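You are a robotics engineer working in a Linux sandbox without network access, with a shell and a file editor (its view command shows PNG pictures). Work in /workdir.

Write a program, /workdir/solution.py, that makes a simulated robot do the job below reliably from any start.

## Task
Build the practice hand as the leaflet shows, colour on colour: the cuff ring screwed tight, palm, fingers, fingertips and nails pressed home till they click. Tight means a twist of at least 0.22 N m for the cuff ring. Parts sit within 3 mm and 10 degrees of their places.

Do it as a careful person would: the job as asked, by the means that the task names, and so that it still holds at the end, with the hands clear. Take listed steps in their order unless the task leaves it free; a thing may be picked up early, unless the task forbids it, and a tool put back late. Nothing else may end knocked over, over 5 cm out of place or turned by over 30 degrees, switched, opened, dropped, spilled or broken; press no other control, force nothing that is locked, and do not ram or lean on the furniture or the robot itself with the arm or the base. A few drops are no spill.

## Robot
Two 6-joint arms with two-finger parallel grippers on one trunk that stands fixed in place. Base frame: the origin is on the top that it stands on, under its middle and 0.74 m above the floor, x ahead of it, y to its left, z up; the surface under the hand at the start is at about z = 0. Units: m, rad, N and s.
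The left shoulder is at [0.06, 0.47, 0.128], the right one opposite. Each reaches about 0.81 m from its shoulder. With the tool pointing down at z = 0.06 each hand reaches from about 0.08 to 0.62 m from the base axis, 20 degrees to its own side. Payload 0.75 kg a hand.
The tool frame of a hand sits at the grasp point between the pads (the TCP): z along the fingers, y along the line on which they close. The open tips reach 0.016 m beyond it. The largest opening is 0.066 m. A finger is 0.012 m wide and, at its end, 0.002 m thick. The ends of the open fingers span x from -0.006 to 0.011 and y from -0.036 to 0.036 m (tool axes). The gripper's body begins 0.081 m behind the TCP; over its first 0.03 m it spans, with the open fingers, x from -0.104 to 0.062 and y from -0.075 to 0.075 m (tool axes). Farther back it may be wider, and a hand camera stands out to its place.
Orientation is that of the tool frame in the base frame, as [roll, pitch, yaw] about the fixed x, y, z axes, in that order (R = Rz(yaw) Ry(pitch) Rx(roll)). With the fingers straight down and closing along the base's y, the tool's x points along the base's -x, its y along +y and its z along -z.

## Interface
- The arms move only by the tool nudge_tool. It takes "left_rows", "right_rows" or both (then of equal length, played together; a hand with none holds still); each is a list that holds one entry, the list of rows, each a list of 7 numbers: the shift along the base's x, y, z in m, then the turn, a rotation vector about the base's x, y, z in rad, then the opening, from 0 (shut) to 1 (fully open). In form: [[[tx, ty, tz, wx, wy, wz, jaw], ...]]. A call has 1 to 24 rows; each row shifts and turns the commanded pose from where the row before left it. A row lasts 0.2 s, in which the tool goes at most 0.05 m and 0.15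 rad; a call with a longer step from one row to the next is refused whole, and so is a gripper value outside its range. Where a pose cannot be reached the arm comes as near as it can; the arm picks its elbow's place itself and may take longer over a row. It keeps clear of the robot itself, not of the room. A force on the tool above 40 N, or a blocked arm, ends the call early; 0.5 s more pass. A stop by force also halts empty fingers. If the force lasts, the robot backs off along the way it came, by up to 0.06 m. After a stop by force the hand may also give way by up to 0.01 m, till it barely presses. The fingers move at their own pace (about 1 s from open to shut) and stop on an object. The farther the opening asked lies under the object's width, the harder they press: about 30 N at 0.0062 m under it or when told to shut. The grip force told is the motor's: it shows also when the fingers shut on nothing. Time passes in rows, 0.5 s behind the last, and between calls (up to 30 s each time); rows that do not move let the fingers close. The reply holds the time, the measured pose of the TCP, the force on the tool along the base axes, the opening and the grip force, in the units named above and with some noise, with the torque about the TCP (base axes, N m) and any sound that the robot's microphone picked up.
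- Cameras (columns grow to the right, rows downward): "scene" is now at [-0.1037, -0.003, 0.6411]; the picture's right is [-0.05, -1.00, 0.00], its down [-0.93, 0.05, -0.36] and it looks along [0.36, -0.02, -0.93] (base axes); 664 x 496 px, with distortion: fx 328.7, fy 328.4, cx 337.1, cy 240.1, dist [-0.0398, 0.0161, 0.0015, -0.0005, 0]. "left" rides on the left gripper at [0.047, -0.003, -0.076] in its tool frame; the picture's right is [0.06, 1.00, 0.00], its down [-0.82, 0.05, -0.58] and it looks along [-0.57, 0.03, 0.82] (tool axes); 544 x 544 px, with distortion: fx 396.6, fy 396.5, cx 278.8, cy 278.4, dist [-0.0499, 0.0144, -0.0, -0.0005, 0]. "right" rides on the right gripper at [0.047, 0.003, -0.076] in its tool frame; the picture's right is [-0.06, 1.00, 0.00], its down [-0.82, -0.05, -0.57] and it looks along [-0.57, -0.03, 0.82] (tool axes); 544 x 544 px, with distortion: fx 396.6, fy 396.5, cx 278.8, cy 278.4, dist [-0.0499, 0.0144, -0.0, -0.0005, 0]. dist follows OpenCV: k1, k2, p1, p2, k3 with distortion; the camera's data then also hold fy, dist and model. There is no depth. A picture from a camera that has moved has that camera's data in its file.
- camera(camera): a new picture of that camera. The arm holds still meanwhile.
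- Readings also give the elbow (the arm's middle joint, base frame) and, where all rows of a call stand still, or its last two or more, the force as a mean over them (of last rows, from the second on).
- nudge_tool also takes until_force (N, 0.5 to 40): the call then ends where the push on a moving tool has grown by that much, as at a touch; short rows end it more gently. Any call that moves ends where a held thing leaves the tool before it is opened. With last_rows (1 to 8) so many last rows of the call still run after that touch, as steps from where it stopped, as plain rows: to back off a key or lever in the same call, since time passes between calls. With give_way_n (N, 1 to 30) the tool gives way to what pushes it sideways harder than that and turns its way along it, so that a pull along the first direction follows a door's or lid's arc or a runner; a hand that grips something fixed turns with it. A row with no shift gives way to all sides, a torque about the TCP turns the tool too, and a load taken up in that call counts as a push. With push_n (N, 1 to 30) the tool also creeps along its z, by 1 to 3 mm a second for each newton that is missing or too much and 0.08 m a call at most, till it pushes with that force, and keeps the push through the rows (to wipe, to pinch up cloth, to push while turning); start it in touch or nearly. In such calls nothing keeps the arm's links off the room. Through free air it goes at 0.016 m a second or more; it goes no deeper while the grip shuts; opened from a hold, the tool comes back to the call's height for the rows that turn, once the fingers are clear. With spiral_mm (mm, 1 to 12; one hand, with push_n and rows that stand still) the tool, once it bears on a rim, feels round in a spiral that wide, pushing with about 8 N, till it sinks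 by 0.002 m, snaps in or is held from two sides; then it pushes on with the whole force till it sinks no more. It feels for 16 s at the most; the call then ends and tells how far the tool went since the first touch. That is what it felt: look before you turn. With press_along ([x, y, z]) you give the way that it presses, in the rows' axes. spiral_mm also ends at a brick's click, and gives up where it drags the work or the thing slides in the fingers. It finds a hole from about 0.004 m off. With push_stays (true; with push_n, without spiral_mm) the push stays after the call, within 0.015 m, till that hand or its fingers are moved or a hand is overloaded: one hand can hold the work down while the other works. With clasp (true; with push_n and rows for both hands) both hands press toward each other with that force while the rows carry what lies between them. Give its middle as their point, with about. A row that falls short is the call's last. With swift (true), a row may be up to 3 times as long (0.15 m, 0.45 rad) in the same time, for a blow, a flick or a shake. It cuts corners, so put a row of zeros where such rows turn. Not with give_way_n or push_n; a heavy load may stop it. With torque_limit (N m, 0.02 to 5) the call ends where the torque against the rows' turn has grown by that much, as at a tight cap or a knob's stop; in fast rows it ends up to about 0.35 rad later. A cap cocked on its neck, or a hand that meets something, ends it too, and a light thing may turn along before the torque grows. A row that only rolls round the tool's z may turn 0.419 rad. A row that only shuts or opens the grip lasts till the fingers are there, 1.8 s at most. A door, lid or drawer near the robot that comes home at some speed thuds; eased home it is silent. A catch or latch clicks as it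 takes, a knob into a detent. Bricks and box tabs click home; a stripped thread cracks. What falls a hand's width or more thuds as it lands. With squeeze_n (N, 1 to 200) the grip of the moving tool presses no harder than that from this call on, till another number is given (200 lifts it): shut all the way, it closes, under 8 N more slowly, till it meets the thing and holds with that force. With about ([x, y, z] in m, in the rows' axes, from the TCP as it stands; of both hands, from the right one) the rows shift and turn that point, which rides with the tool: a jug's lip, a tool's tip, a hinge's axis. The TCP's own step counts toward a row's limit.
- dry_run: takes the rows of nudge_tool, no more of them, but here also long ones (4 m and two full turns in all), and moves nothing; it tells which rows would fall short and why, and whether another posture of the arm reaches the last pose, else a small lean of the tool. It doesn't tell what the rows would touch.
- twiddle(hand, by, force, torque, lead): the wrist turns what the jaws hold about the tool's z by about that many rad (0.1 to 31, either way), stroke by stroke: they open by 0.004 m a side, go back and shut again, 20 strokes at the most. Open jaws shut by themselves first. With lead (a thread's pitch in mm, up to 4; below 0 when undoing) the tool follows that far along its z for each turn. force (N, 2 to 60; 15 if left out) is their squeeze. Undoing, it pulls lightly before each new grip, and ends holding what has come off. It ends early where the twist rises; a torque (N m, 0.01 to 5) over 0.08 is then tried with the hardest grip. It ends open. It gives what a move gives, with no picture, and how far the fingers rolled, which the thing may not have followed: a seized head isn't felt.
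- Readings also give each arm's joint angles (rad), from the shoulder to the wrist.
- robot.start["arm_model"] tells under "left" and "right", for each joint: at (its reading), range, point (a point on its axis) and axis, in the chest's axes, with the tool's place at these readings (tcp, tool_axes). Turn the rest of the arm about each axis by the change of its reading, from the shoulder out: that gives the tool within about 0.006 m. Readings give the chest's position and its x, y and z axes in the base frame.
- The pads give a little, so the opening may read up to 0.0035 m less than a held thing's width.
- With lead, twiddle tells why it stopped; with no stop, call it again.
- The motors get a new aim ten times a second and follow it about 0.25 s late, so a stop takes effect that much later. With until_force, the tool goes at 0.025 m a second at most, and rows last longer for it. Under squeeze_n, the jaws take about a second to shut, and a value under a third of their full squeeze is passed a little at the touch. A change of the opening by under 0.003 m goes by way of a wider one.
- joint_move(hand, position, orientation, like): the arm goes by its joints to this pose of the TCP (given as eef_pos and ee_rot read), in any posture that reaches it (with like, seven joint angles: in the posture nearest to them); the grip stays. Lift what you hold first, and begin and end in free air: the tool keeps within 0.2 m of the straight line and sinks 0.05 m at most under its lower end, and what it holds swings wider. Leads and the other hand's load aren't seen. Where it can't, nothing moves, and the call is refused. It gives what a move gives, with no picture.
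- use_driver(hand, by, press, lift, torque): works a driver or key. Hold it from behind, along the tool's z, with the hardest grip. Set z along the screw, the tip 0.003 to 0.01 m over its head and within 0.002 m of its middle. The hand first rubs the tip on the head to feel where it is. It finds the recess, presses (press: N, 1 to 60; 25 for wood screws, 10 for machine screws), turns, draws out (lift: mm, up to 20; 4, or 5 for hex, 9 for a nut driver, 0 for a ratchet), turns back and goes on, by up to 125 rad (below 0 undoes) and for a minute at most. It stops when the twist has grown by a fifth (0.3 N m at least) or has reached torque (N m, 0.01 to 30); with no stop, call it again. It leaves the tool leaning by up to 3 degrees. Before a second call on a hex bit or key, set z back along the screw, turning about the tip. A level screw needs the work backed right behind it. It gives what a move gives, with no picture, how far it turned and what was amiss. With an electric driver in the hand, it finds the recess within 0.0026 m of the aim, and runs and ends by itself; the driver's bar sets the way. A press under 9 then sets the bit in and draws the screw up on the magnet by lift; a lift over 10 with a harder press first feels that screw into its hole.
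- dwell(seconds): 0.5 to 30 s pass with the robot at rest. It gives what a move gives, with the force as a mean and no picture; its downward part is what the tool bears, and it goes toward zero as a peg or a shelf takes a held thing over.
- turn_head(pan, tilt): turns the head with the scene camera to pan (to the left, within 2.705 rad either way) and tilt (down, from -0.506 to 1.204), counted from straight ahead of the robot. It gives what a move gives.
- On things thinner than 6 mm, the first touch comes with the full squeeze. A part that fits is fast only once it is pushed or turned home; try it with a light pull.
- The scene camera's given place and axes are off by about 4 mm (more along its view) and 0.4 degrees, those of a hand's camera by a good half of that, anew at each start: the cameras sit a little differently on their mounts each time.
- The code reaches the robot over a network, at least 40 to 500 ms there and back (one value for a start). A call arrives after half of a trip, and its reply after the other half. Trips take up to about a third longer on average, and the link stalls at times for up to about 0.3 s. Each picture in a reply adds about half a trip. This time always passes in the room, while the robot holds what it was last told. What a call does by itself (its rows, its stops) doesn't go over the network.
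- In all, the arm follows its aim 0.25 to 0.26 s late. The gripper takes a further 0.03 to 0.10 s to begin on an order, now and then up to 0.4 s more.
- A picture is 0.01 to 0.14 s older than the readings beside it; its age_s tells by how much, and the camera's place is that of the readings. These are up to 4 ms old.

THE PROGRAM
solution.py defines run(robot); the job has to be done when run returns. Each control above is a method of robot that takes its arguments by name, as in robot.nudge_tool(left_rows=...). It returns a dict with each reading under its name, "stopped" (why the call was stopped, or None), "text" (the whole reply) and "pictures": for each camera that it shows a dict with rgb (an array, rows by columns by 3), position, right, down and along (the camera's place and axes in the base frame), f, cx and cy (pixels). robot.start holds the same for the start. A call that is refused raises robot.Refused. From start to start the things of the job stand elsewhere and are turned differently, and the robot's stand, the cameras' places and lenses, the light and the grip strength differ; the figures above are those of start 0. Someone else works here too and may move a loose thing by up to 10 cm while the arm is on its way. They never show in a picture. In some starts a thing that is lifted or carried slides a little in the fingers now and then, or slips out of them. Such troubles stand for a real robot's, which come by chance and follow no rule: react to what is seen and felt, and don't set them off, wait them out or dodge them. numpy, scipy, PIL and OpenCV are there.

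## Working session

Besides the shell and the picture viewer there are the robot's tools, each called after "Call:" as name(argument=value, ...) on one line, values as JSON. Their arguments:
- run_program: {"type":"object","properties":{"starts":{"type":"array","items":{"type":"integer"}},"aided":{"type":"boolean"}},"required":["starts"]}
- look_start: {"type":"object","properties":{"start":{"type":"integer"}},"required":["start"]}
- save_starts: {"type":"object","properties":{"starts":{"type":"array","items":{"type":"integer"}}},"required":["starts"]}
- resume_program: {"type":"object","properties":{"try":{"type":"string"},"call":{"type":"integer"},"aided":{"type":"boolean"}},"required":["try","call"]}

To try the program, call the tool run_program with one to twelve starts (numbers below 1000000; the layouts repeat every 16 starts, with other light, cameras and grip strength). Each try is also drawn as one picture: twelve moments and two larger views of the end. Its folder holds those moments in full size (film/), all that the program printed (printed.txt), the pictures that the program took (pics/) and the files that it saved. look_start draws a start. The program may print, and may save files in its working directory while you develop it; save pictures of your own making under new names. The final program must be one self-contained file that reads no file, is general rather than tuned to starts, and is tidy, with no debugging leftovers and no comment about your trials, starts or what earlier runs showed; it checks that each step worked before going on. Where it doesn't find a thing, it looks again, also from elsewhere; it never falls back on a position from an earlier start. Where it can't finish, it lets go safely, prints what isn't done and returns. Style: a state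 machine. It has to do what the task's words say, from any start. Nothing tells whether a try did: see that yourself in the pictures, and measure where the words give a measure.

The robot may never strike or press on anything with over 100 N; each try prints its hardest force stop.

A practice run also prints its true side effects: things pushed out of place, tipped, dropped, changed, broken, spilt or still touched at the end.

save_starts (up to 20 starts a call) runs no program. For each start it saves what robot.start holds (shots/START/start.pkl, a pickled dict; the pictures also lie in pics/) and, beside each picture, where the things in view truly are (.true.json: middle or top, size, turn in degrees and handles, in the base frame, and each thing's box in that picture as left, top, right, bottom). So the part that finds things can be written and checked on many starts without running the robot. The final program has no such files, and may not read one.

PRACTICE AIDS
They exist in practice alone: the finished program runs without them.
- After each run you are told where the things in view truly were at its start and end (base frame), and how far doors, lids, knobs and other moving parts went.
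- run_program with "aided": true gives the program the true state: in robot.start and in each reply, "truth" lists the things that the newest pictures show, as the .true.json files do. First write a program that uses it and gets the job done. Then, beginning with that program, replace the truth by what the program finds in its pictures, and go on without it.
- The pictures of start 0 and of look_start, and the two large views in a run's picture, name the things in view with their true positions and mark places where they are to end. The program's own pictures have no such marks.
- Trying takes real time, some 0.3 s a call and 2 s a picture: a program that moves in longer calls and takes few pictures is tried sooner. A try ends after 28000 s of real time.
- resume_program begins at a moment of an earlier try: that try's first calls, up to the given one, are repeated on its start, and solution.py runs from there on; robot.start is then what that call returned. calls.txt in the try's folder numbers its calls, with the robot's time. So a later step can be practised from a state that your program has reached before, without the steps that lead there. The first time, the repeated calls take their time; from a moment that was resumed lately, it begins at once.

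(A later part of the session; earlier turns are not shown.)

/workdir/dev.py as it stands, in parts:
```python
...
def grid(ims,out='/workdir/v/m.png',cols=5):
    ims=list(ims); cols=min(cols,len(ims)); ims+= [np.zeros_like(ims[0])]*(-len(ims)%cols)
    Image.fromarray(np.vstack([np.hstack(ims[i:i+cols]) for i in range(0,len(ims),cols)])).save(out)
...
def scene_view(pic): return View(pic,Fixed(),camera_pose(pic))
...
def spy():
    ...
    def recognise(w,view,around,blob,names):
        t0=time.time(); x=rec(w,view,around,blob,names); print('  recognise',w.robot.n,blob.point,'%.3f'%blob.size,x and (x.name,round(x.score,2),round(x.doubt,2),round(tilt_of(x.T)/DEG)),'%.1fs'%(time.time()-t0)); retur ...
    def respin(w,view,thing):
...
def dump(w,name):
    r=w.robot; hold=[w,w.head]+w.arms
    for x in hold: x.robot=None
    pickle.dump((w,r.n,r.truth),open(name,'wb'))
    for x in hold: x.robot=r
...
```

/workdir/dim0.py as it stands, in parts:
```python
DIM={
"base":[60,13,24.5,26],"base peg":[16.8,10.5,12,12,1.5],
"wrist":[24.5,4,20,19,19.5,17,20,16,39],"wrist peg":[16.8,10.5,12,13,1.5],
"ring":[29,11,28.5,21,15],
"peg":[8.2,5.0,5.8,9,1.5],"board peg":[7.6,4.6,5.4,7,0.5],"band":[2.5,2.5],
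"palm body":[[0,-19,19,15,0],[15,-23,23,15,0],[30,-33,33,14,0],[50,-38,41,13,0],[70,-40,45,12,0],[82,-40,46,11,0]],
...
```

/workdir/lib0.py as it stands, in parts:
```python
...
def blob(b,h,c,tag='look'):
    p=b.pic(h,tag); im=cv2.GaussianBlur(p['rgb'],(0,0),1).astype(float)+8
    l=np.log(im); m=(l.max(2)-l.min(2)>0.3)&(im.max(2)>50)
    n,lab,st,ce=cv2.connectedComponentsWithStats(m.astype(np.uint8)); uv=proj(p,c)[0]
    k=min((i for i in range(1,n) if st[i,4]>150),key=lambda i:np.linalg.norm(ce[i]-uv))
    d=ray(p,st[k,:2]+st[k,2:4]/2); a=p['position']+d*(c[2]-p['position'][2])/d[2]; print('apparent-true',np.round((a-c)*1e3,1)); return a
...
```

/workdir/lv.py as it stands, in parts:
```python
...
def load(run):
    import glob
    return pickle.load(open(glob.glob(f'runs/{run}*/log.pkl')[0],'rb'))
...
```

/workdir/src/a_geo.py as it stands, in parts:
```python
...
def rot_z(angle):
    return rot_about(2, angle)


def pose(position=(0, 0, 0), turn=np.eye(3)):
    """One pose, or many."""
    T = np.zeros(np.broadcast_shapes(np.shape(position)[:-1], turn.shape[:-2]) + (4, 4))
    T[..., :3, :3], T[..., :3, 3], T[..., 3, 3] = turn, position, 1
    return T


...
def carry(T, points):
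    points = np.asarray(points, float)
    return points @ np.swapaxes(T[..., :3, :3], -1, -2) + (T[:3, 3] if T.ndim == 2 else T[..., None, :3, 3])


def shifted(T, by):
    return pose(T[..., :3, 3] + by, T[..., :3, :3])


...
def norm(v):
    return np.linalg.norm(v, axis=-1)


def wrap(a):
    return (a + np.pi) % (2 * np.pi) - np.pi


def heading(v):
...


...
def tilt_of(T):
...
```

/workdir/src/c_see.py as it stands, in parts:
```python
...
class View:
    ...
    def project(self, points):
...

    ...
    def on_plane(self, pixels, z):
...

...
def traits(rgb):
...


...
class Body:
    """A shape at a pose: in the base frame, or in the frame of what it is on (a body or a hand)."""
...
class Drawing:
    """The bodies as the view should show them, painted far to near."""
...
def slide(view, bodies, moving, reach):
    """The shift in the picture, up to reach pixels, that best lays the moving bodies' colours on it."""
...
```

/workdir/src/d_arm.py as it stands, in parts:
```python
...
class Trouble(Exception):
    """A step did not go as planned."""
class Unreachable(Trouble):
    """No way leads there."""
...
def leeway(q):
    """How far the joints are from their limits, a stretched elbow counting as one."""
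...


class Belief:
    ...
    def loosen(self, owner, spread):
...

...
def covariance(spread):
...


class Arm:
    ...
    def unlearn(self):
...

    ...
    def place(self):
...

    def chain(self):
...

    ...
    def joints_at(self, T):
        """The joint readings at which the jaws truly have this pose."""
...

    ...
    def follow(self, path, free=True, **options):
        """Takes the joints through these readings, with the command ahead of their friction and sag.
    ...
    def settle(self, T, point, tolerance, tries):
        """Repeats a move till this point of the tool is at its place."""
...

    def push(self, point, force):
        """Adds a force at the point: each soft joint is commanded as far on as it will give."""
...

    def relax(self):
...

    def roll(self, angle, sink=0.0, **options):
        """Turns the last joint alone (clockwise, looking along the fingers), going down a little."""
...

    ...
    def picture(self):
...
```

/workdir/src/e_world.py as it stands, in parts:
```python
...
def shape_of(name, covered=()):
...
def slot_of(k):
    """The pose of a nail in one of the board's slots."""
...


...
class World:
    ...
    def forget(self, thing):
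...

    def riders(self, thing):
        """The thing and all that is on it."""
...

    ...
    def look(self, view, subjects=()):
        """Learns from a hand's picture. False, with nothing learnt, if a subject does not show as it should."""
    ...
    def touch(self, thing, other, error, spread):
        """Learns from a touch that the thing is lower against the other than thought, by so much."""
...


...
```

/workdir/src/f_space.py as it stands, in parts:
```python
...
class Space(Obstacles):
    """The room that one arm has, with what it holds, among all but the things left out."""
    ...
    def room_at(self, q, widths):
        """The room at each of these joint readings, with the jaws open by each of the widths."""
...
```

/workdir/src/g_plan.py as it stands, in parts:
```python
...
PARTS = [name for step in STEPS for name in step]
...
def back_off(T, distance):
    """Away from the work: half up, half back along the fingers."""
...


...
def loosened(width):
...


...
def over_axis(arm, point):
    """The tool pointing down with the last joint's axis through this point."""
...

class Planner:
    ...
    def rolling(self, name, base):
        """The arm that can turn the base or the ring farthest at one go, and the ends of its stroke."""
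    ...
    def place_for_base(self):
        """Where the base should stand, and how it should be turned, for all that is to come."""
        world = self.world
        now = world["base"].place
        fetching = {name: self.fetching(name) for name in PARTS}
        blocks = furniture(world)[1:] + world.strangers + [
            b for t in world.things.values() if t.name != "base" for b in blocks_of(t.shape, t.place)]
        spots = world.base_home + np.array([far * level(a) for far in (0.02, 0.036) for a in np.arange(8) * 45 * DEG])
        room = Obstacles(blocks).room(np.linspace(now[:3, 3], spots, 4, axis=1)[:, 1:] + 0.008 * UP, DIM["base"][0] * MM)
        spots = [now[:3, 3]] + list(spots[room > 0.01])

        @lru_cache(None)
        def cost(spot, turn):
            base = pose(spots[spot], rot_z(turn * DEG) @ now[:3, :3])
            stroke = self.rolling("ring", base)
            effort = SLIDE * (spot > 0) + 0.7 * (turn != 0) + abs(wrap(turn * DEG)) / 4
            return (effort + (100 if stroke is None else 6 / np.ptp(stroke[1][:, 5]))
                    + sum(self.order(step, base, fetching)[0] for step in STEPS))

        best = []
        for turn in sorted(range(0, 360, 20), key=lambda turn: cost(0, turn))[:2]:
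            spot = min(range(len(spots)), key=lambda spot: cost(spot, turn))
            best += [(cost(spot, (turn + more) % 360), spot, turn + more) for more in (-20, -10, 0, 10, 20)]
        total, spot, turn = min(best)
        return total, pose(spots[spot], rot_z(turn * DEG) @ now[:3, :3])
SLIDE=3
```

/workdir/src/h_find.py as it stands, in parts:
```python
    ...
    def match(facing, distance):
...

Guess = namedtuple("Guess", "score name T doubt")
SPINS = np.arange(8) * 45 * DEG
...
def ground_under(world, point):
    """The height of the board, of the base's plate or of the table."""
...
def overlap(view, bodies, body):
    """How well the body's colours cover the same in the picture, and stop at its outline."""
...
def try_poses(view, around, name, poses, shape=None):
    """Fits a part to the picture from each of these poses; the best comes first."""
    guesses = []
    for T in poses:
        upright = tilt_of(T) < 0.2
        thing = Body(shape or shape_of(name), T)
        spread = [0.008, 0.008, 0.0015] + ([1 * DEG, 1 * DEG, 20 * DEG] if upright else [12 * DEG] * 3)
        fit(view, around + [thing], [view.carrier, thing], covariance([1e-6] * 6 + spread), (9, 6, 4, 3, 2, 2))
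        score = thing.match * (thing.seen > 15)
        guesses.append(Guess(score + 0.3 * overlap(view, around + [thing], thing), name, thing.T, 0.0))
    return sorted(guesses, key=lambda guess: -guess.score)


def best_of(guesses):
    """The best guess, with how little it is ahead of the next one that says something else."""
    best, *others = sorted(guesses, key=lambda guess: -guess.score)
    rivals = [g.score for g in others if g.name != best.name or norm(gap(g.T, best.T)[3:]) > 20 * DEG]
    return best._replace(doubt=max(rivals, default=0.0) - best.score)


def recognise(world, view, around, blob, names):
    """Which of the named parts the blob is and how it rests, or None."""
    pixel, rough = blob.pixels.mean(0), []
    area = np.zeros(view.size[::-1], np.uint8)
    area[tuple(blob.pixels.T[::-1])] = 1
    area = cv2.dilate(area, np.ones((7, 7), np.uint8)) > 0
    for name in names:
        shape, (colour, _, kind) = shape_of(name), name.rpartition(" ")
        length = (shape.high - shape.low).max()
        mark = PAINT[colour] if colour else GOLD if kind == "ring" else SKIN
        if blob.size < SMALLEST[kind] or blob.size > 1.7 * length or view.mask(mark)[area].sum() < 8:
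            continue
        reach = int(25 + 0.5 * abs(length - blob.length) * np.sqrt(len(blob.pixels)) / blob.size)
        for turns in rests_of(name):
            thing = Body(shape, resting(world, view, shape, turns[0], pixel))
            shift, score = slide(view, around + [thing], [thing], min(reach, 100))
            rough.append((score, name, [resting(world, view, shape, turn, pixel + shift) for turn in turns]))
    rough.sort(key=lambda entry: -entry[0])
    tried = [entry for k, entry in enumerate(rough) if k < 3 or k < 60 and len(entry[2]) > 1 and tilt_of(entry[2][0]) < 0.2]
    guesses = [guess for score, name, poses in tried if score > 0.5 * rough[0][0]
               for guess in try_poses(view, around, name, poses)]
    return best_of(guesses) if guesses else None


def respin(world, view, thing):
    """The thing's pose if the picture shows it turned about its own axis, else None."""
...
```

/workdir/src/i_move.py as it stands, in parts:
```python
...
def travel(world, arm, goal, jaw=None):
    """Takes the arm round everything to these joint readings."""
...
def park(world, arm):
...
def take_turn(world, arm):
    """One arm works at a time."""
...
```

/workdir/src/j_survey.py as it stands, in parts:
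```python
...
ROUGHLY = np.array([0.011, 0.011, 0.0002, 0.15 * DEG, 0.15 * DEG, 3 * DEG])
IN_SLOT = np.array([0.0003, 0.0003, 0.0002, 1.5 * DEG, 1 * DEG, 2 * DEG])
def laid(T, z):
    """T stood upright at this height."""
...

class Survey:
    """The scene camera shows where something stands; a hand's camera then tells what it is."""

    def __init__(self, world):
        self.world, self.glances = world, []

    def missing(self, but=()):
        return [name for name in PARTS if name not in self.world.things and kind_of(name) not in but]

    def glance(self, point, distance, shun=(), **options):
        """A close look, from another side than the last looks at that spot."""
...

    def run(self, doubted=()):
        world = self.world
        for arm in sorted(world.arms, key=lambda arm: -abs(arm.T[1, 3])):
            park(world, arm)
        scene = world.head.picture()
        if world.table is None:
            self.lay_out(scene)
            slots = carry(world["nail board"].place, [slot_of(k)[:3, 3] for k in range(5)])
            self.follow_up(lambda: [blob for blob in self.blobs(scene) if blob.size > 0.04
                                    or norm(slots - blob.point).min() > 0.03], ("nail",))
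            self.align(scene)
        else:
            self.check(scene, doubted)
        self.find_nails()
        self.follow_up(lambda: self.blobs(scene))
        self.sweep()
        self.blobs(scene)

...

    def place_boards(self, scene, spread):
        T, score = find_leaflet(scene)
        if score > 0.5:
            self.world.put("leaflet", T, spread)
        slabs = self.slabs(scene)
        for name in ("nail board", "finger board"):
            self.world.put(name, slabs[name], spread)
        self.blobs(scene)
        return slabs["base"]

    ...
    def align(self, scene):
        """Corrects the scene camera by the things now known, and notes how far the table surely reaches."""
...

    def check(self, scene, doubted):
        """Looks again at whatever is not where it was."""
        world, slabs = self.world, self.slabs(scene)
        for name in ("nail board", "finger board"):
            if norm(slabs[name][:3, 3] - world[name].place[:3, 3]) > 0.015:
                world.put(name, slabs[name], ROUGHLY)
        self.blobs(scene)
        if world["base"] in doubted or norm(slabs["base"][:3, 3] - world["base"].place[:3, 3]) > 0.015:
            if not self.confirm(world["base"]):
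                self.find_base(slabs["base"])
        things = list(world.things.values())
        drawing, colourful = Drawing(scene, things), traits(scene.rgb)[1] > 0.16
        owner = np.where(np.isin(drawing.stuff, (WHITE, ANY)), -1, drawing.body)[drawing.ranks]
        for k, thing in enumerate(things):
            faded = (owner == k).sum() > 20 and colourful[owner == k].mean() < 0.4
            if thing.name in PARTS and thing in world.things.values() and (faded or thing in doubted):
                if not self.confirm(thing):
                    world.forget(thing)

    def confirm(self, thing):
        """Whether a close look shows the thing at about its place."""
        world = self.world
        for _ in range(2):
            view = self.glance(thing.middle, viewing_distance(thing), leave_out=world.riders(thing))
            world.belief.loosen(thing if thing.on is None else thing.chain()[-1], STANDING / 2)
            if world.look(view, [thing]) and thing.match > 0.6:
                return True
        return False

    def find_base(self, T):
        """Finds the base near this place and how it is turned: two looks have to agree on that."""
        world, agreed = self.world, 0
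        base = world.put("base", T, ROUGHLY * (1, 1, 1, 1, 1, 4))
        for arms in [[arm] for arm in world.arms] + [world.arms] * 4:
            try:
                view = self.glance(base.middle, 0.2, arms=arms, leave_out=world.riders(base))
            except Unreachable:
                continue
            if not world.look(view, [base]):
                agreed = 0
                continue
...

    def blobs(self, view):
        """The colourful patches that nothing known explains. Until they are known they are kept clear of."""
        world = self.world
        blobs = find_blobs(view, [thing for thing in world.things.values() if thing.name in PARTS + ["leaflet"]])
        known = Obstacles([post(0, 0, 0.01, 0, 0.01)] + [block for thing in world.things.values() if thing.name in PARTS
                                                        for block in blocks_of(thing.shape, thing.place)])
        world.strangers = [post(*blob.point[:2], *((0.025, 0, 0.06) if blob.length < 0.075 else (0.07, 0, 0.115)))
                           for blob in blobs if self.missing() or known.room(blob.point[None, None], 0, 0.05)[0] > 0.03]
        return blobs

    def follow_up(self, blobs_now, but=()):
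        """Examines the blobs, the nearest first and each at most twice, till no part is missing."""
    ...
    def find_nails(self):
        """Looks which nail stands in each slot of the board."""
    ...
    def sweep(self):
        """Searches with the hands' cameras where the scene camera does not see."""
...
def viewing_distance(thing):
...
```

```bash
cd /workdir
python3 - <<'E'
def sub(f,a,b):
    s=open(f).read(); assert s.count(a)==1,(f,a,s.count(a)); open(f,'w').write(s.replace(a,b))
sub('src/g_plan.py','SLIDE=3\n','')
sub('src/g_plan.py','effort = SLIDE * (spot > 0)','effort = 5 * (spot > 0)')
sub('src/g_plan.py','''        total, spot, turn = min(best)
        return total, pose(''','''        _, spot, turn = min(best)
        return pose(''')
f='src/j_survey.py'
s=open(f).read()
a=s.index('    def run(self, doubted=()):'); b=s.index('    def place_boards(')
s=s[:a]+'''    def overview(self):
        """The scene camera's picture, with the arms out of its way."""
        for arm in sorted(self.world.arms, key=lambda arm: -abs(arm.T[1, 3])):
            park(self.world, arm)
        return self.world.head.picture()

    def run(self, doubted=()):
        """Things may be moved meanwhile, so it goes on till a new overview shows nothing new."""
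        if self.world.table is None:
            self.lay_out()
        for again in range(4):
            scene = self.overview()
            if self.check(scene, () if again else doubted) and not self.missing():
                break
            self.find_nails()
            self.follow_up(lambda: self.blobs(scene))
            if again == 2:
                self.sweep()
        self.blobs(scene)

    def lay_out(self):
        """Finds the boards, the leaflet and the base. Both arms then agree with the scene camera on the base."""
        world = self.world
        seen = self.place_boards(self.overview(), ROUGHLY)
        found = self.find_base(seen)
        scene = self.overview()
        if not found or norm(self.slabs(scene)["base"][:3, 3] - seen[:3, 3]) > 0.007:
            world.forget(world["base"])
            for arm in world.arms:
                arm.unlearn()
            raise Trouble("the base is not where the scene camera showed it")
        world.head.T = shifted(world.head.T, world["base"].place[:3, 3] - seen[:3, 3])
        self.place_boards(scene, STANDING)
        slots = carry(world["nail board"].place, [slot_of(k)[:3, 3] for k in range(5)])
        self.follow_up(lambda: [blob for blob in self.blobs(scene) if blob.size > 0.04
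                                or norm(slots - blob.point).min() > 0.03], ("nail",))
        self.align(scene)
        self.find_nails()

'''+s[b:]
a=s.index('    def check(self'); b=s.index('    def blobs(self')
s=s[:a]+'''    def check(self, scene, doubted):
        """Looks again at whatever does not seem to be where it was. True if nothing has moved."""
        world, slabs, calm = self.world, self.slabs(scene), True
        moved = [name for name, T in slabs.items() if norm(T[:3, 3] - world[name].place[:3, 3]) > 0.012]
        for name in set(moved) - {"base"}:
            world.put(name, slabs[name], ROUGHLY)
        self.blobs(scene)
        if ("base" in moved or world["base"] in doubted) and not self.confirm(world["base"]):
            if not self.find_base(pose(slabs["base"][:3, 3], world["base"].place[:3, :3])):
                raise Trouble("the base is not to be seen")
            return False
        things = list(world.things.values())
        drawing, colourful = Drawing(scene, things), traits(scene.rgb)[1] > 0.16
        owner = np.where(np.isin(drawing.stuff, (WHITE, ANY)), -1, drawing.body)[drawing.ranks]
        for k, thing in enumerate(things):
            faded = (owner == k).sum() > 20 and colourful[owner == k].mean() < 0.4
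            if thing.name in PARTS and thing in world.things.values() and (faded or thing in doubted):
                if not self.confirm(thing):
                    world.forget(thing)
                    calm = False
        return calm

    def confirm(self, thing):
        """Whether a close look shows the thing at about its place."""
        world = self.world
        for _ in range(3):
            view = self.glance(thing.middle, viewing_distance(thing), leave_out=world.riders(thing))
            world.belief.loosen(thing.chain()[-1], STANDING / 2)
            if world.look(view, [thing]) and thing.match > thing.least_match + 0.08:
                return True
        return False

    def find_base(self, T):
        world = self.world
        found = self.find_turn(world.put("base", T, ROUGHLY * (1, 1, 1, 1, 1, 4)), [[arm] for arm in world.arms], 0)
        world.base_home = world["base"].place[:3, 3]
        return found

    def find_turn(self, thing, arms=(), agreed=1):
        """Looks at an upright thing from one side after another, till two looks agree on how it is turned."""
        world = self.world
        for chosen in [*arms] + [world.arms] * 4:
            try:
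                view = self.glance(thing.middle, viewing_distance(thing), arms=chosen, leave_out=world.riders(thing))
            except Unreachable:
                continue
            turned = respin(world, view, thing) if world.look(view, [thing]) or thing.kind != "base" else None
            if turned is not None:
                world.put(thing.name, laid(turned, thing.T[2, 3]), STANDING)
                world.look(view, [thing])
            agreed = 0 if thing.match < thing.least_match else agreed + 1 if turned is None else 1
            if agreed == 2:
                return True
        return False

'''+s[b:]
open(f,'w').write(s)
E
sed -n '/^def respin/,$p' src/h_find.py; ls runs/028_start0/o_* | head -30 | tr '\n' ' '; grep -n "tip" runs/028_start0/log.txt runs/028_start12/log.txt | cut -c1-170
```

```text
def respin(world, view, thing):
    """The thing's pose if the picture shows it turned about its own axis, else None."""
    middle = pose(thing.shape.middle * (1, 1, 0))
    poses = thing.place @ middle @ pose(turn=rot_z(SPINS)) @ inv(middle)
    guesses = try_poses(view, world.backdrop(view, [thing]), thing.name, poses, thing.shape)
    as_thought = [guess.score for guess in guesses if norm(gap(guess.T, thing.place)[3:]) < 20 * DEG]
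    return guesses[0].T if guesses[0].score > max(as_thought + [GOOD_MATCH]) + 0.03 else None
runs/028_start0/o_0009.jpg runs/028_start0/o_0013.jpg runs/028_start0/o_0015.jpg runs/028_start0/o_0017.jpg runs/028_start0/o_0019.jpg runs/028_start0/o_0021.jpg runs/028_start0/o_0023.jpg runs/028_start0/o_0025.jpg runs/028_start0/o_0027.jpg runs/028_start0/o_0029.jpg runs/028_start0/o_0031.jpg runs/028_start0/o_0035.jpg runs/028_start0/o_0037.jpg runs/028_start0/o_0044.jpg runs/028_start0/o_0046.jpg runs/028_start0/o_0048.jpg runs/028_start0/o_0050.jpg runs/028_start0/o_0052.jpg runs/028_start0/o_0054.jpg runs/028_start0/o_0056.jpg runs/028_start0/log.txt:6:  recognise 15 [0.27 0.   0.02] 0.020 ('purple tip', np.float64(1.06), np.float64(-0.09), 1) 1.2s
runs/028_start0/log.txt:7:  look 15 r ok |purple tip m0.86 n137 d[-0.1, 1.0, -2.1, -0.3, 0.4, -0.1]
runs/028_start0/log.txt:10:  recognise 19 [0.35 0.05 0.02] 0.021 ('blue tip', np.float64(1.07), np.float64(-0.23), 0) 3.2s
runs/028_start0/log.txt:11:  look 19 r ok |blue tip m0.85 n172 d[-0.0, -0.2, 0.2, -0.2, 0.1, -0.4]
runs/028_start0/log.txt:14:  recognise 23 [0.15 0.18 0.02] 0.025 ('red tip', np.float64(1.09), np.float64(-0.0), 0) 1.5s
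runs/028_start0/log.txt:15:  look 23 r ok |red tip m0.86 n173 d[-0.1, -0.1, 0.4, 0.0, 0.1, -0.0]
runs/028_start0/log.txt:20:  recognise 29 [0.2  0.25 0.02] 0.030 ('yellow tip', np.float64(1.04), np.float64(-0.01), 0) 1.7s
runs/028_start0/log.txt:21:  look 29 r ok |yellow tip m0.78 n146 d[-0.0, 0.4, -0.3, -0.0, 0.0, -0.5]
runs/028_start0/log.txt:22:  recognise 31 [0.35 0.21 0.02] 0.028 ('green tip', np.float64(1.1), np.float64(-0.02), 0) 1.0s
runs/028_start0/log.txt:23:  look 31 r ok |green tip m0.86 n161 d[0.0, -0.0, 0.1, 0.0, 0.1, 0.3]
runs/028_start0/log.txt:39:('blue tip', [2.1, -1.0, -0.6], -1, 0)
runs/028_start0/log.txt:41:('red tip', [1.6, -2.0, 0.0], -160, 0)
runs/028_start0/log.txt:44:('yellow tip', [2.0, -1.5, 0.0], -25, 0)
runs/028_start0/log.txt:45:('green tip', [1.6, -1.3, -0.5], 0, 0)
runs/028_start12/log.txt:7:  recognise 20 [0.32 0.01 0.02] 0.019 ('purple tip', np.float64(1.05), np.float64(-0.06), 1) 3.0s
runs/028_start12/log.txt:8:  look 20 r ok |purple tip m0.84 n184 d[0.5, 1.1, -3.8, -0.4, -0.0, -0.5]
runs/028_start12/log.txt:9:  recognise 22 [ 0.23 -0.01  0.02] 0.023 ('yellow tip', np.float64(1.01), np.float64(-0.08), 0) 1.7s
runs/028_start12/log.txt:10:  look 22 r ok |yellow tip m0.79 n202 d[-0.1, 0.1, -0.6, -0.1, 0.1, 0.0]
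runs/028_start12/log.txt:19:  recognise 34 [0.05 0.2  0.02] 0.036 ('green tip', np.float64(1.07), np.float64(-0.01), 0) 1.9s
runs/028_start12/log.txt:20:  look 34 r ok |green tip m0.82 n183 d[0.0, 0.5, 0.1, -0.0, -0.0, -0.9]
runs/028_start12/log.txt:21:  recognise 36 [0.04 0.23 0.02] 0.020 ('red tip', np.float64(1.13), np.float64(-0.0), 0) 2.8s
runs/028_start12/log.txt:22:  look 36 r ok |red tip m0.90 n100 d[-0.3, 1.2, -0.1, 0.0, 0.0, 0.9]
runs/028_start12/log.txt:23:  recognise 41 [0.14 0.34 0.02] 0.022 ('blue tip', np.float64(1.02), np.float64(-0.05), 0) 2.2s
runs/028_start12/log.txt:24:  look 41 l ok |blue tip m0.78 n211 d[-0.2, 0.1, -1.1, 0.2, -0.4, -0.1]
runs/028_start12/log.txt:39:('yellow tip', [-2.6, 2.3, -0.0], 0, 0)
runs/028_start12/log.txt:43:('green tip', [-4.5, 2.0, -0.4], 174, 0)
runs/028_start12/log.txt:44:('red tip', [-5.5, 2.7, -0.0], -10, 0)
runs/028_start12/log.txt:45:('blue tip', [3.8, -1.7, -0.5], 0, 0)
```

```bash
cd /workdir; python3 - <<'E'
from dev import *
F=['028_start0/o_0023','028_start0/o_0029','028_start0/o_0031','028_start12/o_0034','028_start12/o_0036']
grid([np.array(Image.open(f'runs/{f}.jpg')) for f in F],cols=5)
E
```

```text
(no output)
```

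View /workdir/v/m.png

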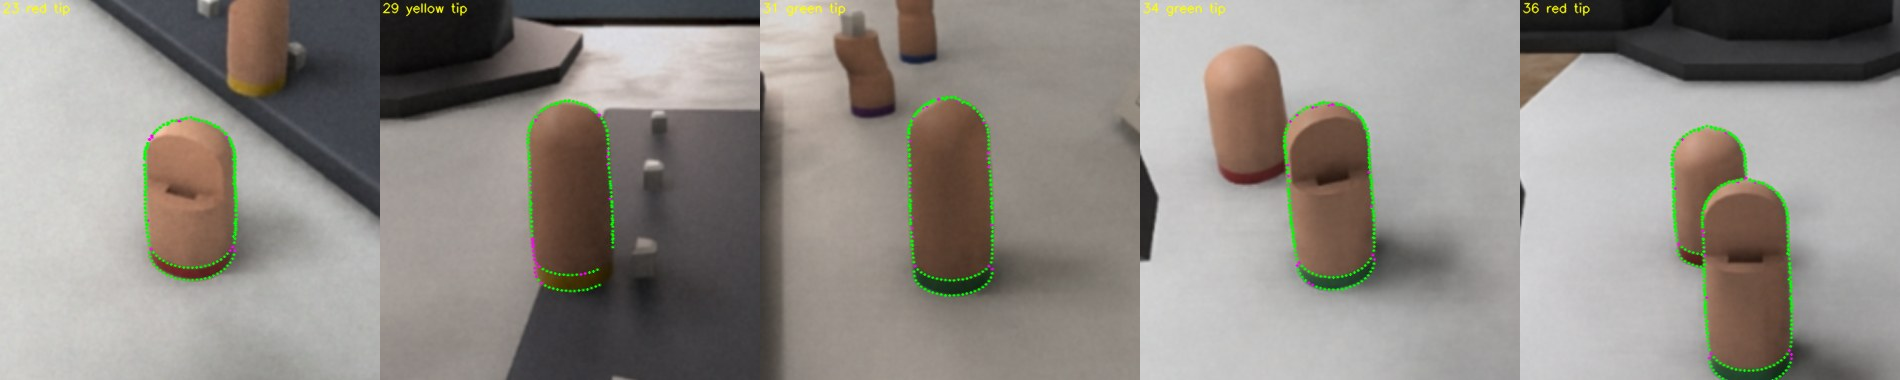

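```bash
cd /workdir; ls runs/028_start0/pics | head -8; cat runs/028_start0/pics/$(ls runs/028_start0/pics | grep json | sed -n 4p) | head -c 700; cat rec.py | head -30 | cut -c1-200
```

```text
000_left.json
000_left.png
000_right.json
000_right.png
000_scene.json
000_scene.png
001_left.json
001_left.png
{"position": [0.2324, 0.3086, 0.3834], "right": [-0.0568, 0.9983, 0.012], "down": [0.825, 0.0401, 0.5636], "along": [0.5621, 0.042, -0.826], "f": 396.6, "cx": 278.8, "cy": 278.4, "fy": 396.5, "dist": [-0.0499, 0.0144, -0.0, -0.0005, 0], "model": "radial", "age_s": 0.045}from dev import *
ims=[]; NAMES=[n for n in PARTS]
for run in sys.argv[1:]:
    D=pickle.load(open(glob.glob(f'runs/{run}*/data.pkl')[0],'rb')); w=World(Dummy(D['start']))
    T,sc=find_leaflet(scene_view(D['scene'])); print(run,'leaflet',T[:2,3],heading(T[:3,0])/DEG,sc)
    for d in D['views']:
        if d['name']!='blob': continue
        v=thaw(d['view']); w.things={}
        for k,X in d['things'].items(): w.put(k,T if k=='leaflet' else X,STANDING).mute=True
        jaws=Body(jaws_shape(d['width']),np.eye(4),v.carrier); jaws.mute=True
        around=w.in_sight(v)+[jaws]
        B=find_blobs(v,[t for t in around if t is jaws or t.name=='leaflet'])
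        B=[b for b in B if norm(b.point-d['point'])<.07]
        if not B: print('  none'); continue
        b=min(B,key=lambda b:norm(b.point-d['point'])-b.size); t0=time.time(); g=recognise(w,v,around,b,NAMES)
        if g is None: print('  None',b.size); ims.append(overlay(v,around,r=120,centre=b.pixels.mean(0),size=240)); continue
        t=D['truth'].get(g.name); th=Body(shape_of(g.name),g.T); mid=carry(g.T,th.shape.middle)
        err=(mid-t['centre'])*1e3 if t else None; dy=wrap(heading(g.T[:3,0])-t['yaw']*DEG)/DEG if t else 0
        bad=t is None or norm(err)>12 or abs(dy)>12 and g.name!='ring'
        print('%s %-13s %.2f %.2f tilt %3.0f'%('!!' if bad else '  ',g.name,g.score,g.doubt,tilt_of(g.T)/DEG),err,'%.0f'%dy,'%.1fs'%(time.time()-t0))
        ims.append(overlay(v,around+[th],r=max(70,b.size*3300),centre=v.project(mid)[0],size=240,label='%s %.2f %.2f'%(g.name,g.score,g.doubt)))
grid(ims[:48],cols=8)
```

```bash
cd /workdir; ls runs/028_start0/pics | tr '\n' ' ' | cut -c1-500; cat > ts.py <<'E'
from dev import *
def pic(run,n,side):
    """picture taken by call n"""
    k=sum(l.split()[-1]=='camera' for l in open(run+'/calls.txt').read().split('\n')[:n])
    f=glob.glob(f'{run}/pics/{k:03d}_*.png')[0]; d=json.load(open(f[:-3]+'json')); d['rgb']=np.array(Image.open(f)); return d
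if __name__=='__main__':
  out=[]
  for run in sorted(glob.glob('runs/02[68]_*'))[int(sys.argv[1])::2]:
    if not os.path.exists(run+'/world.pkl') or run.endswith('14'): continue
    w,_,tr=pickle.load(open(run+'/world.pkl','rb'))
    for l in open(run+'/log.txt'):
        m=re.match(r'  look (\d+) (\w) ok \|(\w+ (tip|finger))',l)
        if not m or m[3] not in tr or tr[m[3]]['tilt']>10: continue
        v=scene_view(pic(run,int(m[1]),m[2])); name=m[3]; t=Body(shape_of(name),w[name].place)
        sh,sc=slide(v,[t],[t],70); p=carry(t.T,t.shape.middle); t.T=shifted(t.T,v.on_plane(v.project(p)+sh,p[2])[0]-p)
        fit(v,[t],[v.carrier,t],covariance([1e-6]*6+[.008,.008,.008,.05,.05,.05]),(9,6,4,3,2,2))
        if t.match<.55: continue
        middle=pose(t.shape.middle*(1,1,0)); rows=[]
        for T in t.T@middle@pose(turn=rot_z(SPINS))@inv(middle):
            b=Body(t.shape,T); fit(v,[b],[v.carrier,b],covariance([1e-6]*6+[.008,.008,.0015,DEG,DEG,20*DEG]),(9,6,4,3,2,2))
            rows.append((wrap(heading(b.T[:3,0])-tr[name]['yaw']*DEG)/DEG,b.match,b.seen,overlap(v,[b],b)))
        face=wrap(heading(v.T[:3,3]-p)-(tr[name]['yaw']-90)*DEG)/DEG
        out.append((run[5:],name,face,np.array(rows)))
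  pickle.dump(out,open(f'v/spin{sys.argv[1]}.pkl','wb'))
E
export OMP_NUM_THREADS=1; python3 ts.py 0 & python3 ts.py 1; wait; cat > t.py <<'E'
from dev import *
D=sum((pickle.load(open(f'v/spin{k}.pkl','rb')) for k in (0,1)),[])
for c in (0,.3,.45,.6,None):
    bad=[]; marg=[]
    for run,name,face,R in D:
        s=(R[:,1]-c)*R[:,2]/R[:,2].min() if c is not None else R[:,1]+.3*R[:,3]
        k=s.argmax(); wrong=np.abs(R[:,0])>25
        if abs(R[k,0])>12: bad.append((run[4:],name,round(face),round(R[k,0])))
        elif abs(face)<110 or 'finger' in name: marg.append(s[k]-s[wrong].max())
    print(c,len(D),bad,np.sort(marg)[:12])
E
python3 t.py
```

```text
000_left.json 000_left.png 000_right.json 000_right.png 000_scene.json 000_scene.png 001_left.json 001_left.png 003_right.json 003_right.png 008_scene.json 008_scene.png 011_left.json 011_left.png 017_right.json 017_right.png 020_right.json 020_right.png 022_right.json 022_right.png 025_right.json 025_right.png 027_right.json 027_right.png 030_right.json 030_right.png 032_right.json 032_right.png 035_right.json 035_right.png 037_right.json 037_right.png 040_right.json 040_right.png 046_left.jsonTraceback (most recent call last):
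  File "/workdir/ts.py", line 14, in <module>
    v=scene_view(pic(run,int(m[1]),m[2])); name=m[3]; t=Body(shape_of(name),w[name].place)
                 ~~~^^^^^^^^^^^^^^^^^^^^
  File "/workdir/ts.py", line 5, in pic
    f=glob.glob(f'{run}/pics/{k:03d}_*.png')[0]; d=json.load(open(f[:-3]+'json')); d['rgb']=np.array(Image.open(f)); return d
      ~~~~~~~~~~~~~~~~~~~~~~~~~~~~~~~~~~~~~~^^^
IndexError: list index out of range
Traceback (most recent call last):
  File "/workdir/ts.py", line 14, in <module>
    v=scene_view(pic(run,int(m[1]),m[2])); name=m[3]; t=Body(shape_of(name),w[name].place)
                 ~~~^^^^^^^^^^^^^^^^^^^^
  File "/workdir/ts.py", line 5, in pic
    f=glob.glob(f'{run}/pics/{k:03d}_*.png')[0]; d=json.load(open(f[:-3]+'json')); d['rgb']=np.array(Image.open(f)); return d
      ~~~~~~~~~~~~~~~~~~~~~~~~~~~~~~~~~~~~~~^^^
IndexError: list index out of range
Traceback (most recent call last):
  File "/workdir/t.py", line 2, in <module>
    D=sum((pickle.load(open(f'v/spin{k}.pkl','rb')) for k in (0,1)),[])
  File "/workdir/t.py", line 2, in <genexpr>
    D=sum((pickle.load(open(f'v/spin{k}.pkl','rb')) for k in (0,1)),[])
                       ~~~~^^^^^^^^^^^^^^^^^^^^^^^
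FileNotFoundError: [Errno 2] No such file or directory: 'v/spin0.pkl'
```

```bash
cd /workdir; sed -i "s|f=glob.glob(f'{run}/pics/{k:03d}_\*.png')\[0\]|f=sorted(glob.glob(f'{run}/pics/*.png'),key=lambda f:int(os.path.basename(f).split('_')[0]))[2+k]|" ts.py; export OMP_NUM_THREADS=1; python3 ts.py 0 & python3 ts.py 1; wait; python3 t.py
```

```text
0 71 [('start12', 'red tip', 174, -167), ('start0', 'yellow tip', 166, -22), ('start0', 'green tip', -149, -118), ('start11', 'red tip', 138, -12), ('start13', 'red tip', 176, -171), ('start2', 'green tip', 134, 48)] [0.   0.02 0.02 0.04 0.05 0.05 0.05 0.05 0.05 0.06 0.06 0.06]
0.3 71 [('start0', 'yellow tip', 166, -22)] [0.03 0.03 0.03 0.04 0.04 0.05 0.05 0.05 0.06 0.06 0.07 0.07]
0.45 71 [('start0', 'yellow tip', 166, -22)] [0.03 0.03 0.04 0.04 0.04 0.05 0.05 0.05 0.06 0.06 0.06 0.06]
0.6 71 [('start0', 'yellow tip', 166, -22)] [0.02 0.03 0.03 0.03 0.04 0.04 0.05 0.05 0.05 0.05 0.06 0.06]
None 71 [('start12', 'green tip', -9, 173), ('start0', 'red tip', 28, -161), ('start0', 'yellow tip', 166, -40)] [0.   0.   0.01 0.01 0.02 0.03 0.03 0.04 0.04 0.05 0.05 0.05]
```

```bash
cd /workdir; python3 - <<'E'
def sub(f,a,b):
    s=open(f).read(); assert s.count(a)==1,(f,a,s.count(a)); open(f,'w').write(s.replace(a,b))
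f='src/h_find.py'
sub(f,'"score name T doubt"','"score name T evidence"')
sub(f,'''name, thing.T, 0.0))
    return sorted(guesses, key=lambda guess: -guess.score)


def best_of(guesses):
    """The best guess, with how little it is ahead of the next one that says something else."""
    best, *others = sorted(guesses, key=lambda guess: -guess.score)
    rivals = [g.score for g in others if g.name != best.name or norm(gap(g.T, best.T)[3:]) > 20 * DEG]
    return best._replace(doubt=max(rivals, default=0.0) - best.score)
''','''name, thing.T,
                             (thing.match - 0.35) * thing.seen))
    return guesses
''')
sub(f,'"""Fits a part to the picture from each of these poses; the best comes first."""','"""Fits a part to the picture from each of these poses."""')
sub(f,'return best_of(guesses) if guesses else None','return max(guesses, key=lambda guess: guess.score, default=None)')
sub(f,'''    as_thought = [guess.score for guess in guesses if norm(gap(guess.T, thing.place)[3:]) < 20 * DEG]
    return guesses[0].T if guesses[0].score > max(as_thought + [GOOD_MATCH]) + 0.03 else None''',
'''    as_thought = [guess.evidence for guess in guesses if norm(gap(guess.T, thing.place)[3:]) < 12 * DEG]
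    best = max(guesses, key=lambda guess: guess.evidence)
    return best.T if best.evidence > max(as_thought + [10]) + 3 else None


def recheck(world, view, thing, spread):
    """Looks at a loose part whose spin may be mistaken. Whether it shows, and whether the spin was right."""
    shows, turned = world.look(view, [thing]), None
    if thing.kind in ("base", "wrist", "finger", "tip") and len(world.riders(thing)) == 1:
        turned = respin(world, view, thing)
    if turned is None or norm(carry(turned, thing.shape.middle) - thing.middle) > 0.01:
        return shows, True
    spin = heading((inv(thing.place) @ turned)[:3, 0])
    middle = pose(thing.shape.middle * (1, 1, 0))
    world.put(thing.name, thing.T @ middle @ pose(turn=rot_z(spin)) @ inv(middle), spread, thing.on)
    return world.look(view, [thing]), False''')
f='src/j_survey.py'
sub(f,'''            turned = respin(world, view, thing) if world.look(view, [thing]) or thing.kind != "base" else None
            if turned is not None:
                world.put(thing.name, laid(turned, thing.T[2, 3]), STANDING)
                world.look(view, [thing])
            agreed = 0 if thing.match < thing.least_match else agreed + 1 if turned is None else 1
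''','''            world.belief.loosen(thing, STANDING * (0.2, 0.2, 0, 0, 0, 2))
            shows, as_thought = recheck(world, view, thing, STANDING)
            agreed = shows * (agreed * as_thought + 1)
''')
sub(f,'''        world = self.world
        if tilt_of(guess.T) < 0.2:
            thing = world.put(guess.name, laid(guess.T, ground_under(world, guess.T[:3, 3])), STANDING)
        else:
            thing = world.put(guess.name, guess.T, LYING)
        if world.look(view, [thing]):
            return True
        world.forget(thing)
        return False
''','''        world, upright = self.world, tilt_of(guess.T) < 0.2
        T = laid(guess.T, ground_under(world, guess.T[:3, 3])) if upright else guess.T
        thing = world.put(guess.name, T, resting_spread(T))
        if not recheck(world, view, thing, resting_spread(T))[0]:
            world.forget(thing)
            return False
        if upright and thing.kind == "tip":
            self.find_turn(thing)
        return True
''')
sub(f,'''class Survey:''','''def resting_spread(T):
    return STANDING if tilt_of(T) < 0.2 else LYING


class Survey:''')
sub('dev.py',"x and (x.name,round(x.score,2),round(x.doubt,2),","x and (x.name,round(float(x.score),2),")
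E
cat > src/k_work.py <<'E'
# ---------------------------------------------------------------- handling the parts

# Spreads of a held part's pose, along and about the tool's axes.
GRIPPED = np.array([0.0006, 0.001, 0.0006, 2 * DEG, 2 * DEG, 2 * DEG])
SLID = np.array([0.001, 0.0002, 0.001, 0.5 * DEG, 2.5 * DEG, 1 * DEG])
PADS = np.array([PAD_MIDDLE, 0.0, 0.009])
PUSH = 2.5              # N, one step of pressing
MOST_PUSHES = 10
FEELERS = [(0, 0), (0, 0), (0, 0), (1.5, 0), (-1.5, 0), (0, 1.5), (0, -1.5), (2, 2), (-2, -2), (2, -2), (-2, 2)]    # mm
RING_REST = 0.004       # how much higher the ring lies before it is screwed
PITCH = 0.002
TIGHT = 0.36            # N m over what the turning hand's own friction reads


class Lost(Trouble):
    """A thing does not show where it should."""

    def __init__(self, thing):
        super().__init__(f"the {thing.name} is not where it was")
        self.thing = thing


def find_again(world, arm, things, spread):
    """A look at the things, the first of which may have been shifted meanwhile."""
    view = arm.picture()
    for share in (0.4, 1.5):
        world.belief.loosen(things[0].chain()[-1], spread * share)
        if world.look(view, things):
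            return view
    raise Lost(things[0])


class Handling:
    """One arm takes one part to its goal."""

    def __init__(self, world, thing, move):
        self.world, self.thing, self.move, self.arm = world, thing, move, move.arm

    # taking

    def grasp_pose(self):
        return self.thing.place @ self.move.hold.pose

    def approach(self):
        """Brings the open jaws before the part. False if it is turned otherwise than thought."""
        world, arm, thing = self.world, self.arm, self.thing
        take_turn(world, arm)
        travel(world, arm, arm.joints_at(back_off(self.grasp_pose(), 0.055)), self.move.hold.gape / OPENING)
        before, spread = thing.place, resting_spread(thing.chain()[-1].T)
        recheck(world, find_again(world, arm, [thing], spread), thing, spread)
        return norm(gap(thing.place, before) * np.repeat((1 / 0.015, 1 / (12 * DEG)), 3)) < 1

    def grasp(self):
        world, arm, thing = self.world, self.arm, self.thing
        arm.go(back_off(self.grasp_pose(), 0.025))
        find_again(world, arm, [thing], resting_spread(thing.chain()[-1].T) / 4)
        for distance in (0.012, 0.004):
            arm.go(back_off(self.grasp_pose(), distance), pace=0.4)
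        arm.settle(self.grasp_pose(), PADS, 0.001, 3, free=False)
        arm.grip(0)
        if not max(self.move.hold.width - 0.006, 0.001) < arm.width < self.move.hold.width + 0.004:
            raise Lost(thing)
        T = inv(arm.T) @ thing.place
        world.put(thing.name, shifted(T, (0, -(T @ self.move.hold.pose)[1, 3], 0)), self.about_pads(T, GRIPPED), arm)
        arm.held = thing

    @staticmethod
    def about_pads(T, spread):
        lever = np.eye(6)
        lever[:3, 3:] = np.cross(np.eye(3), T[:3, 3] - PADS).T
        return lever @ covariance(spread) @ lever.T

    def lift(self):
        """False if the part turns out to be held otherwise than planned."""
        arm, thing = self.arm, self.thing
        start = arm.T
        for height in (0.008, 0.03):
            arm.go(shifted(start, height * UP), pace=0.3, free=height > 0.01)
        view = arm.picture()
        self.see_held(view)
        recheck(self.world, view, thing, self.about_pads(thing.T, 2 * GRIPPED))
        return norm(gap(inv(thing.T), self.move.hold.pose)[3:]) < 10 * DEG

    def see_held(self, view):
        """Measures how the part sits in the jaws, where it may have slid."""
        world, thing = self.world, self.thing
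        for share in (0.4, 2, 5):
            world.belief.loosen(thing, self.about_pads(thing.T, SLID * share))
            if self.arm.width > 0.001 and world.look(view, [thing]):
                return
        raise Lost(thing)

    # putting

    @property
    def goal(self):
        return self.move.goal if self.move.on is None else self.move.on.place @ self.move.goal

    @property
    def entry(self):
        return 0.0 if self.move.on is None else ENTRY[self.thing.kind]

    @property
    def error(self):
        return self.thing.place[:3, 3] - self.goal[:3, 3]

    def tool_at(self, height, aside=0):
        return shifted(self.goal, height * UP + aside) @ inv(self.thing.T)

    def carry(self):
        """Brings the part over its goal, high enough to touch nothing before it has looked."""
        world, arm = self.world, self.arm
        heights = self.entry + HOVER + np.arange(0.01, 0.07, 0.01)
        q = arm.joints_at(np.array([self.tool_at(height) for height in heights]))
        room = Space(world, arm, load=self.thing).room_at(np.nan_to_num(q), [arm.width])
        merit = np.where(leeway(q) > 0, np.minimum(room, 0.009) - 0.02 * heights, -1)
        travel(world, arm, q[merit.argmax()] if merit.max() > -1 else arm.joints_at(self.tool_at(self.entry + HOVER)))
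        if self.move.on is not None:
            self.aim(STANDING / 3)
        while self.error[2] > self.entry + HOVER + 0.02:
            arm.go(self.tool_at(self.error[2] - 0.015))

    def aim(self, spread):
        """Looks at the held part together with the nearest thing that shows of what it goes on."""
        world, view, chain = self.world, self.arm.picture(), self.move.on.chain()
        self.see_held(view)
        for share in (1, 3):
            world.belief.loosen(chain[-1], spread * share)
            if any(world.look(view, [self.thing, landmark]) for landmark in chain):
                return
        raise Lost(self.move.on)

    def lower(self, bottom, aside=0):
        """Goes down in short steps, till the part is there or does not follow."""
        while not self.arm.clicked and self.error[2] > bottom + 0.001:
            before = self.error[2]
            self.arm.go(self.tool_at(max(before - 0.006, bottom - 0.002), aside), pace=0.1, free=False)
            if before - self.error[2] < 0.001:
                break

    def enter(self):
        """Finds the way into the seat; where the part lands on the rim, it is lifted and aimed anew."""
        world, arm, thing, entry = self.world, self.arm, self.thing, self.entry
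        for feeler in FEELERS:
            aside, arm.clicked = np.r_[feeler, 0] * MM, False
            arm.go(self.tool_at(entry + HOVER))
            self.aim(STANDING / 30)
            arm.go(self.tool_at(entry + 0.006, aside), pace=0.3)
            arm.settle(self.tool_at(entry + 0.0025, aside), thing.T[:3, 3], 0.0007, 5, free=False)
            self.lower(RING_REST * (thing.kind == "ring"), aside)
            if thing.kind == "nail" and self.error[2] > 0.003:
                self.press(2)
            if arm.clicked or self.error[2] < min(entry - 0.0018, RING_REST + 0.005):
                return
            if abs(self.error[2] - entry) < 0.002:
                world.touch(thing, self.move.on, self.error[2] - entry, 0.0004)
            arm.go(shifted(arm.T, 0.007 * UP), pace=0.3, free=False)
        raise Trouble(f"the {thing.name} does not go in")

    def press(self, pushes):
        arm, start = self.arm, self.error
        for _ in range(pushes):
            if arm.clicked or norm((self.error - start)[:2]) > 0.004:
                break
            arm.push(self.thing.place[:3, 3], -PUSH * UP)

    def holds_fast(self):
        """A light pull tells whether the part has taken."""
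        arm = self.arm
        arm.relax()
        before = self.error[2]
        for _ in range(2):
            arm.push(self.thing.place[:3, 3], PUSH * UP)
        return before < 0.0015 and self.error[2] - before < 0.001

    def let_go(self):
        """Leaves the part where it is meant to be, and looks whether it stays."""
        world, arm, thing, move = self.world, self.arm, self.thing, self.move
        arm.relax()
        arm.grip(loosened(move.hold.width))
        fast = move.final and thing.kind not in ("wrist", "ring")
        spread = SEATED if fast else IN_SLOT if move.on else STANDING / 3
        world.put(thing.name, shifted(move.goal, RING_REST * UP * (thing.kind == "ring" and move.final)), spread, move.on)
        arm.held, start = None, arm.T
        for distance in (0.012, 0.035):
            arm.go(back_off(start, distance), pace=0.4)
        find_again(world, arm, [thing], STANDING / 3)


class Turning:
    """The upright hand turns the base or the ring with its last joint, stroke by stroke."""

    def __init__(self, world, planner, name):
        self.world, self.planner, self.name = world, planner, name

    def take_hold(self, way, angle):
        """Grips for a stroke in this direction. Gives how far that can go, at most by the angle."""
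        world, base = self.world, self.world["base"]
        stroke = self.planner.rolling(self.name, base.place)
        if stroke is None:
            raise Unreachable(f"no hand has room to turn the {self.name}")
        arm, (start, end) = self.arm, _ = stroke[0], stroke[1][::way]
        angle = min(angle, abs(end[5] - start[5]))
        first = np.clip(-way * angle / 2, *sorted((start[5], end[5] - way * angle)))

        def tool_at(height):
            return over_axis(arm, base.place[:3, 3] * (1, 1, 0) + (ROLL_HEIGHT[self.name] + height) * UP, first)

        take_turn(world, arm)
        travel(world, arm, arm.joints_at(tool_at(0.055)), 1.0)
        for height in (0.03, 0.012):
            find_again(world, arm, [base], STANDING * (0.3 + 0.7 * (height > 0.02)))
            arm.go(tool_at(height))
        arm.go(tool_at(0.004), pace=0.3)
        arm.settle(tool_at(0), PADS, 0.0008, 4, free=False)
        arm.grip(0)
        if abs(arm.width - 2 * DIM[self.name][2 * (self.name == "base")] * MM) > 0.004:
            raise Lost(world[self.name])
        return angle

    def release(self):
        arm = self.arm
        arm.relax()
        arm.grip(OPENING)
        arm.go(shifted(arm.T, 0.015 * UP), pace=0.4)
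        arm.go(shifted(arm.T, 0.04 * UP))

    def move_base(self, goal):
        """One stroke toward the goal; the jaws slip a little on the round boss."""
        world, base = self.world, self.world["base"]
        wanted = -1.1 * gap(goal, base.place)[5]
        way = 1 if wanted > 0 else -1
        angle = way * self.take_hold(way, abs(wanted))
        arm, grip = self.arm, inv(self.arm.T) @ base.place
        arm.roll(angle, pace=0.5)
        for _ in range(8):
            step = (goal - arm.T @ grip)[:3, 3] * (1, 1, 0)
            if norm(step) < 0.006:
                break
            arm.push(arm.T[:3, 3], 2.0 * step / norm(step))
        T = pose((arm.T @ grip)[:3, 3] * (1, 1, 0), rot_z(-angle / 1.1) @ base.place[:3, :3])
        self.release()
        view = arm.picture()
        world.put("base", T, STANDING * (0.5, 0.5, 1, 1, 1, 3))
        if not recheck(world, view, base, STANDING)[0]:
            raise Lost(base)

    def screw(self):
        """One stroke on the ring. Gives how far it has turned, and whether it is tight."""
        left = self.take_hold(1, 2 * np.pi)
        arm, start = self.arm, self.arm.q[5]
        arm.push(arm.T[:3, 3], -PUSH * UP)
        twists, tight = [], False
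        while not tight and (left := left - 0) > arm.q[5] - start + 0.3:
            angle = min(start + left - arm.q[5], 0.8)
            if arm.roll(angle, PITCH * angle / (2 * np.pi), pace=0.5, torque_limit=0.15):
                twists.append(arm.torque[2])
            else:
                tight = self.tighten(np.median(twists) if twists else 0.1)
        turned = arm.q[5] - start
        self.release()
        return turned, tight

    def tighten(self, friction):
        """Creeps on. True once the twist is high enough, or stays up while the jaws slip."""
        arm, twists = self.arm, []
        arm.relax()
        arm.push(arm.T[:3, 3], -2 * PUSH * UP)
        while len(twists) < 14 and arm.q[5] < HIGHEST[5] - 0.05:
            arm.roll(2.5 * DEG)
            twists.append(arm.torque[2] - friction)
            if len(twists) > 2 and min(twists[-2:]) > TIGHT:
                return True
            if len(twists) > 4 and max(twists[-3:]) < 0.1:
                return False
        return len(twists) > 8 and np.median(twists[-6:]) > 0.24
E
```

```text
(no output)
```

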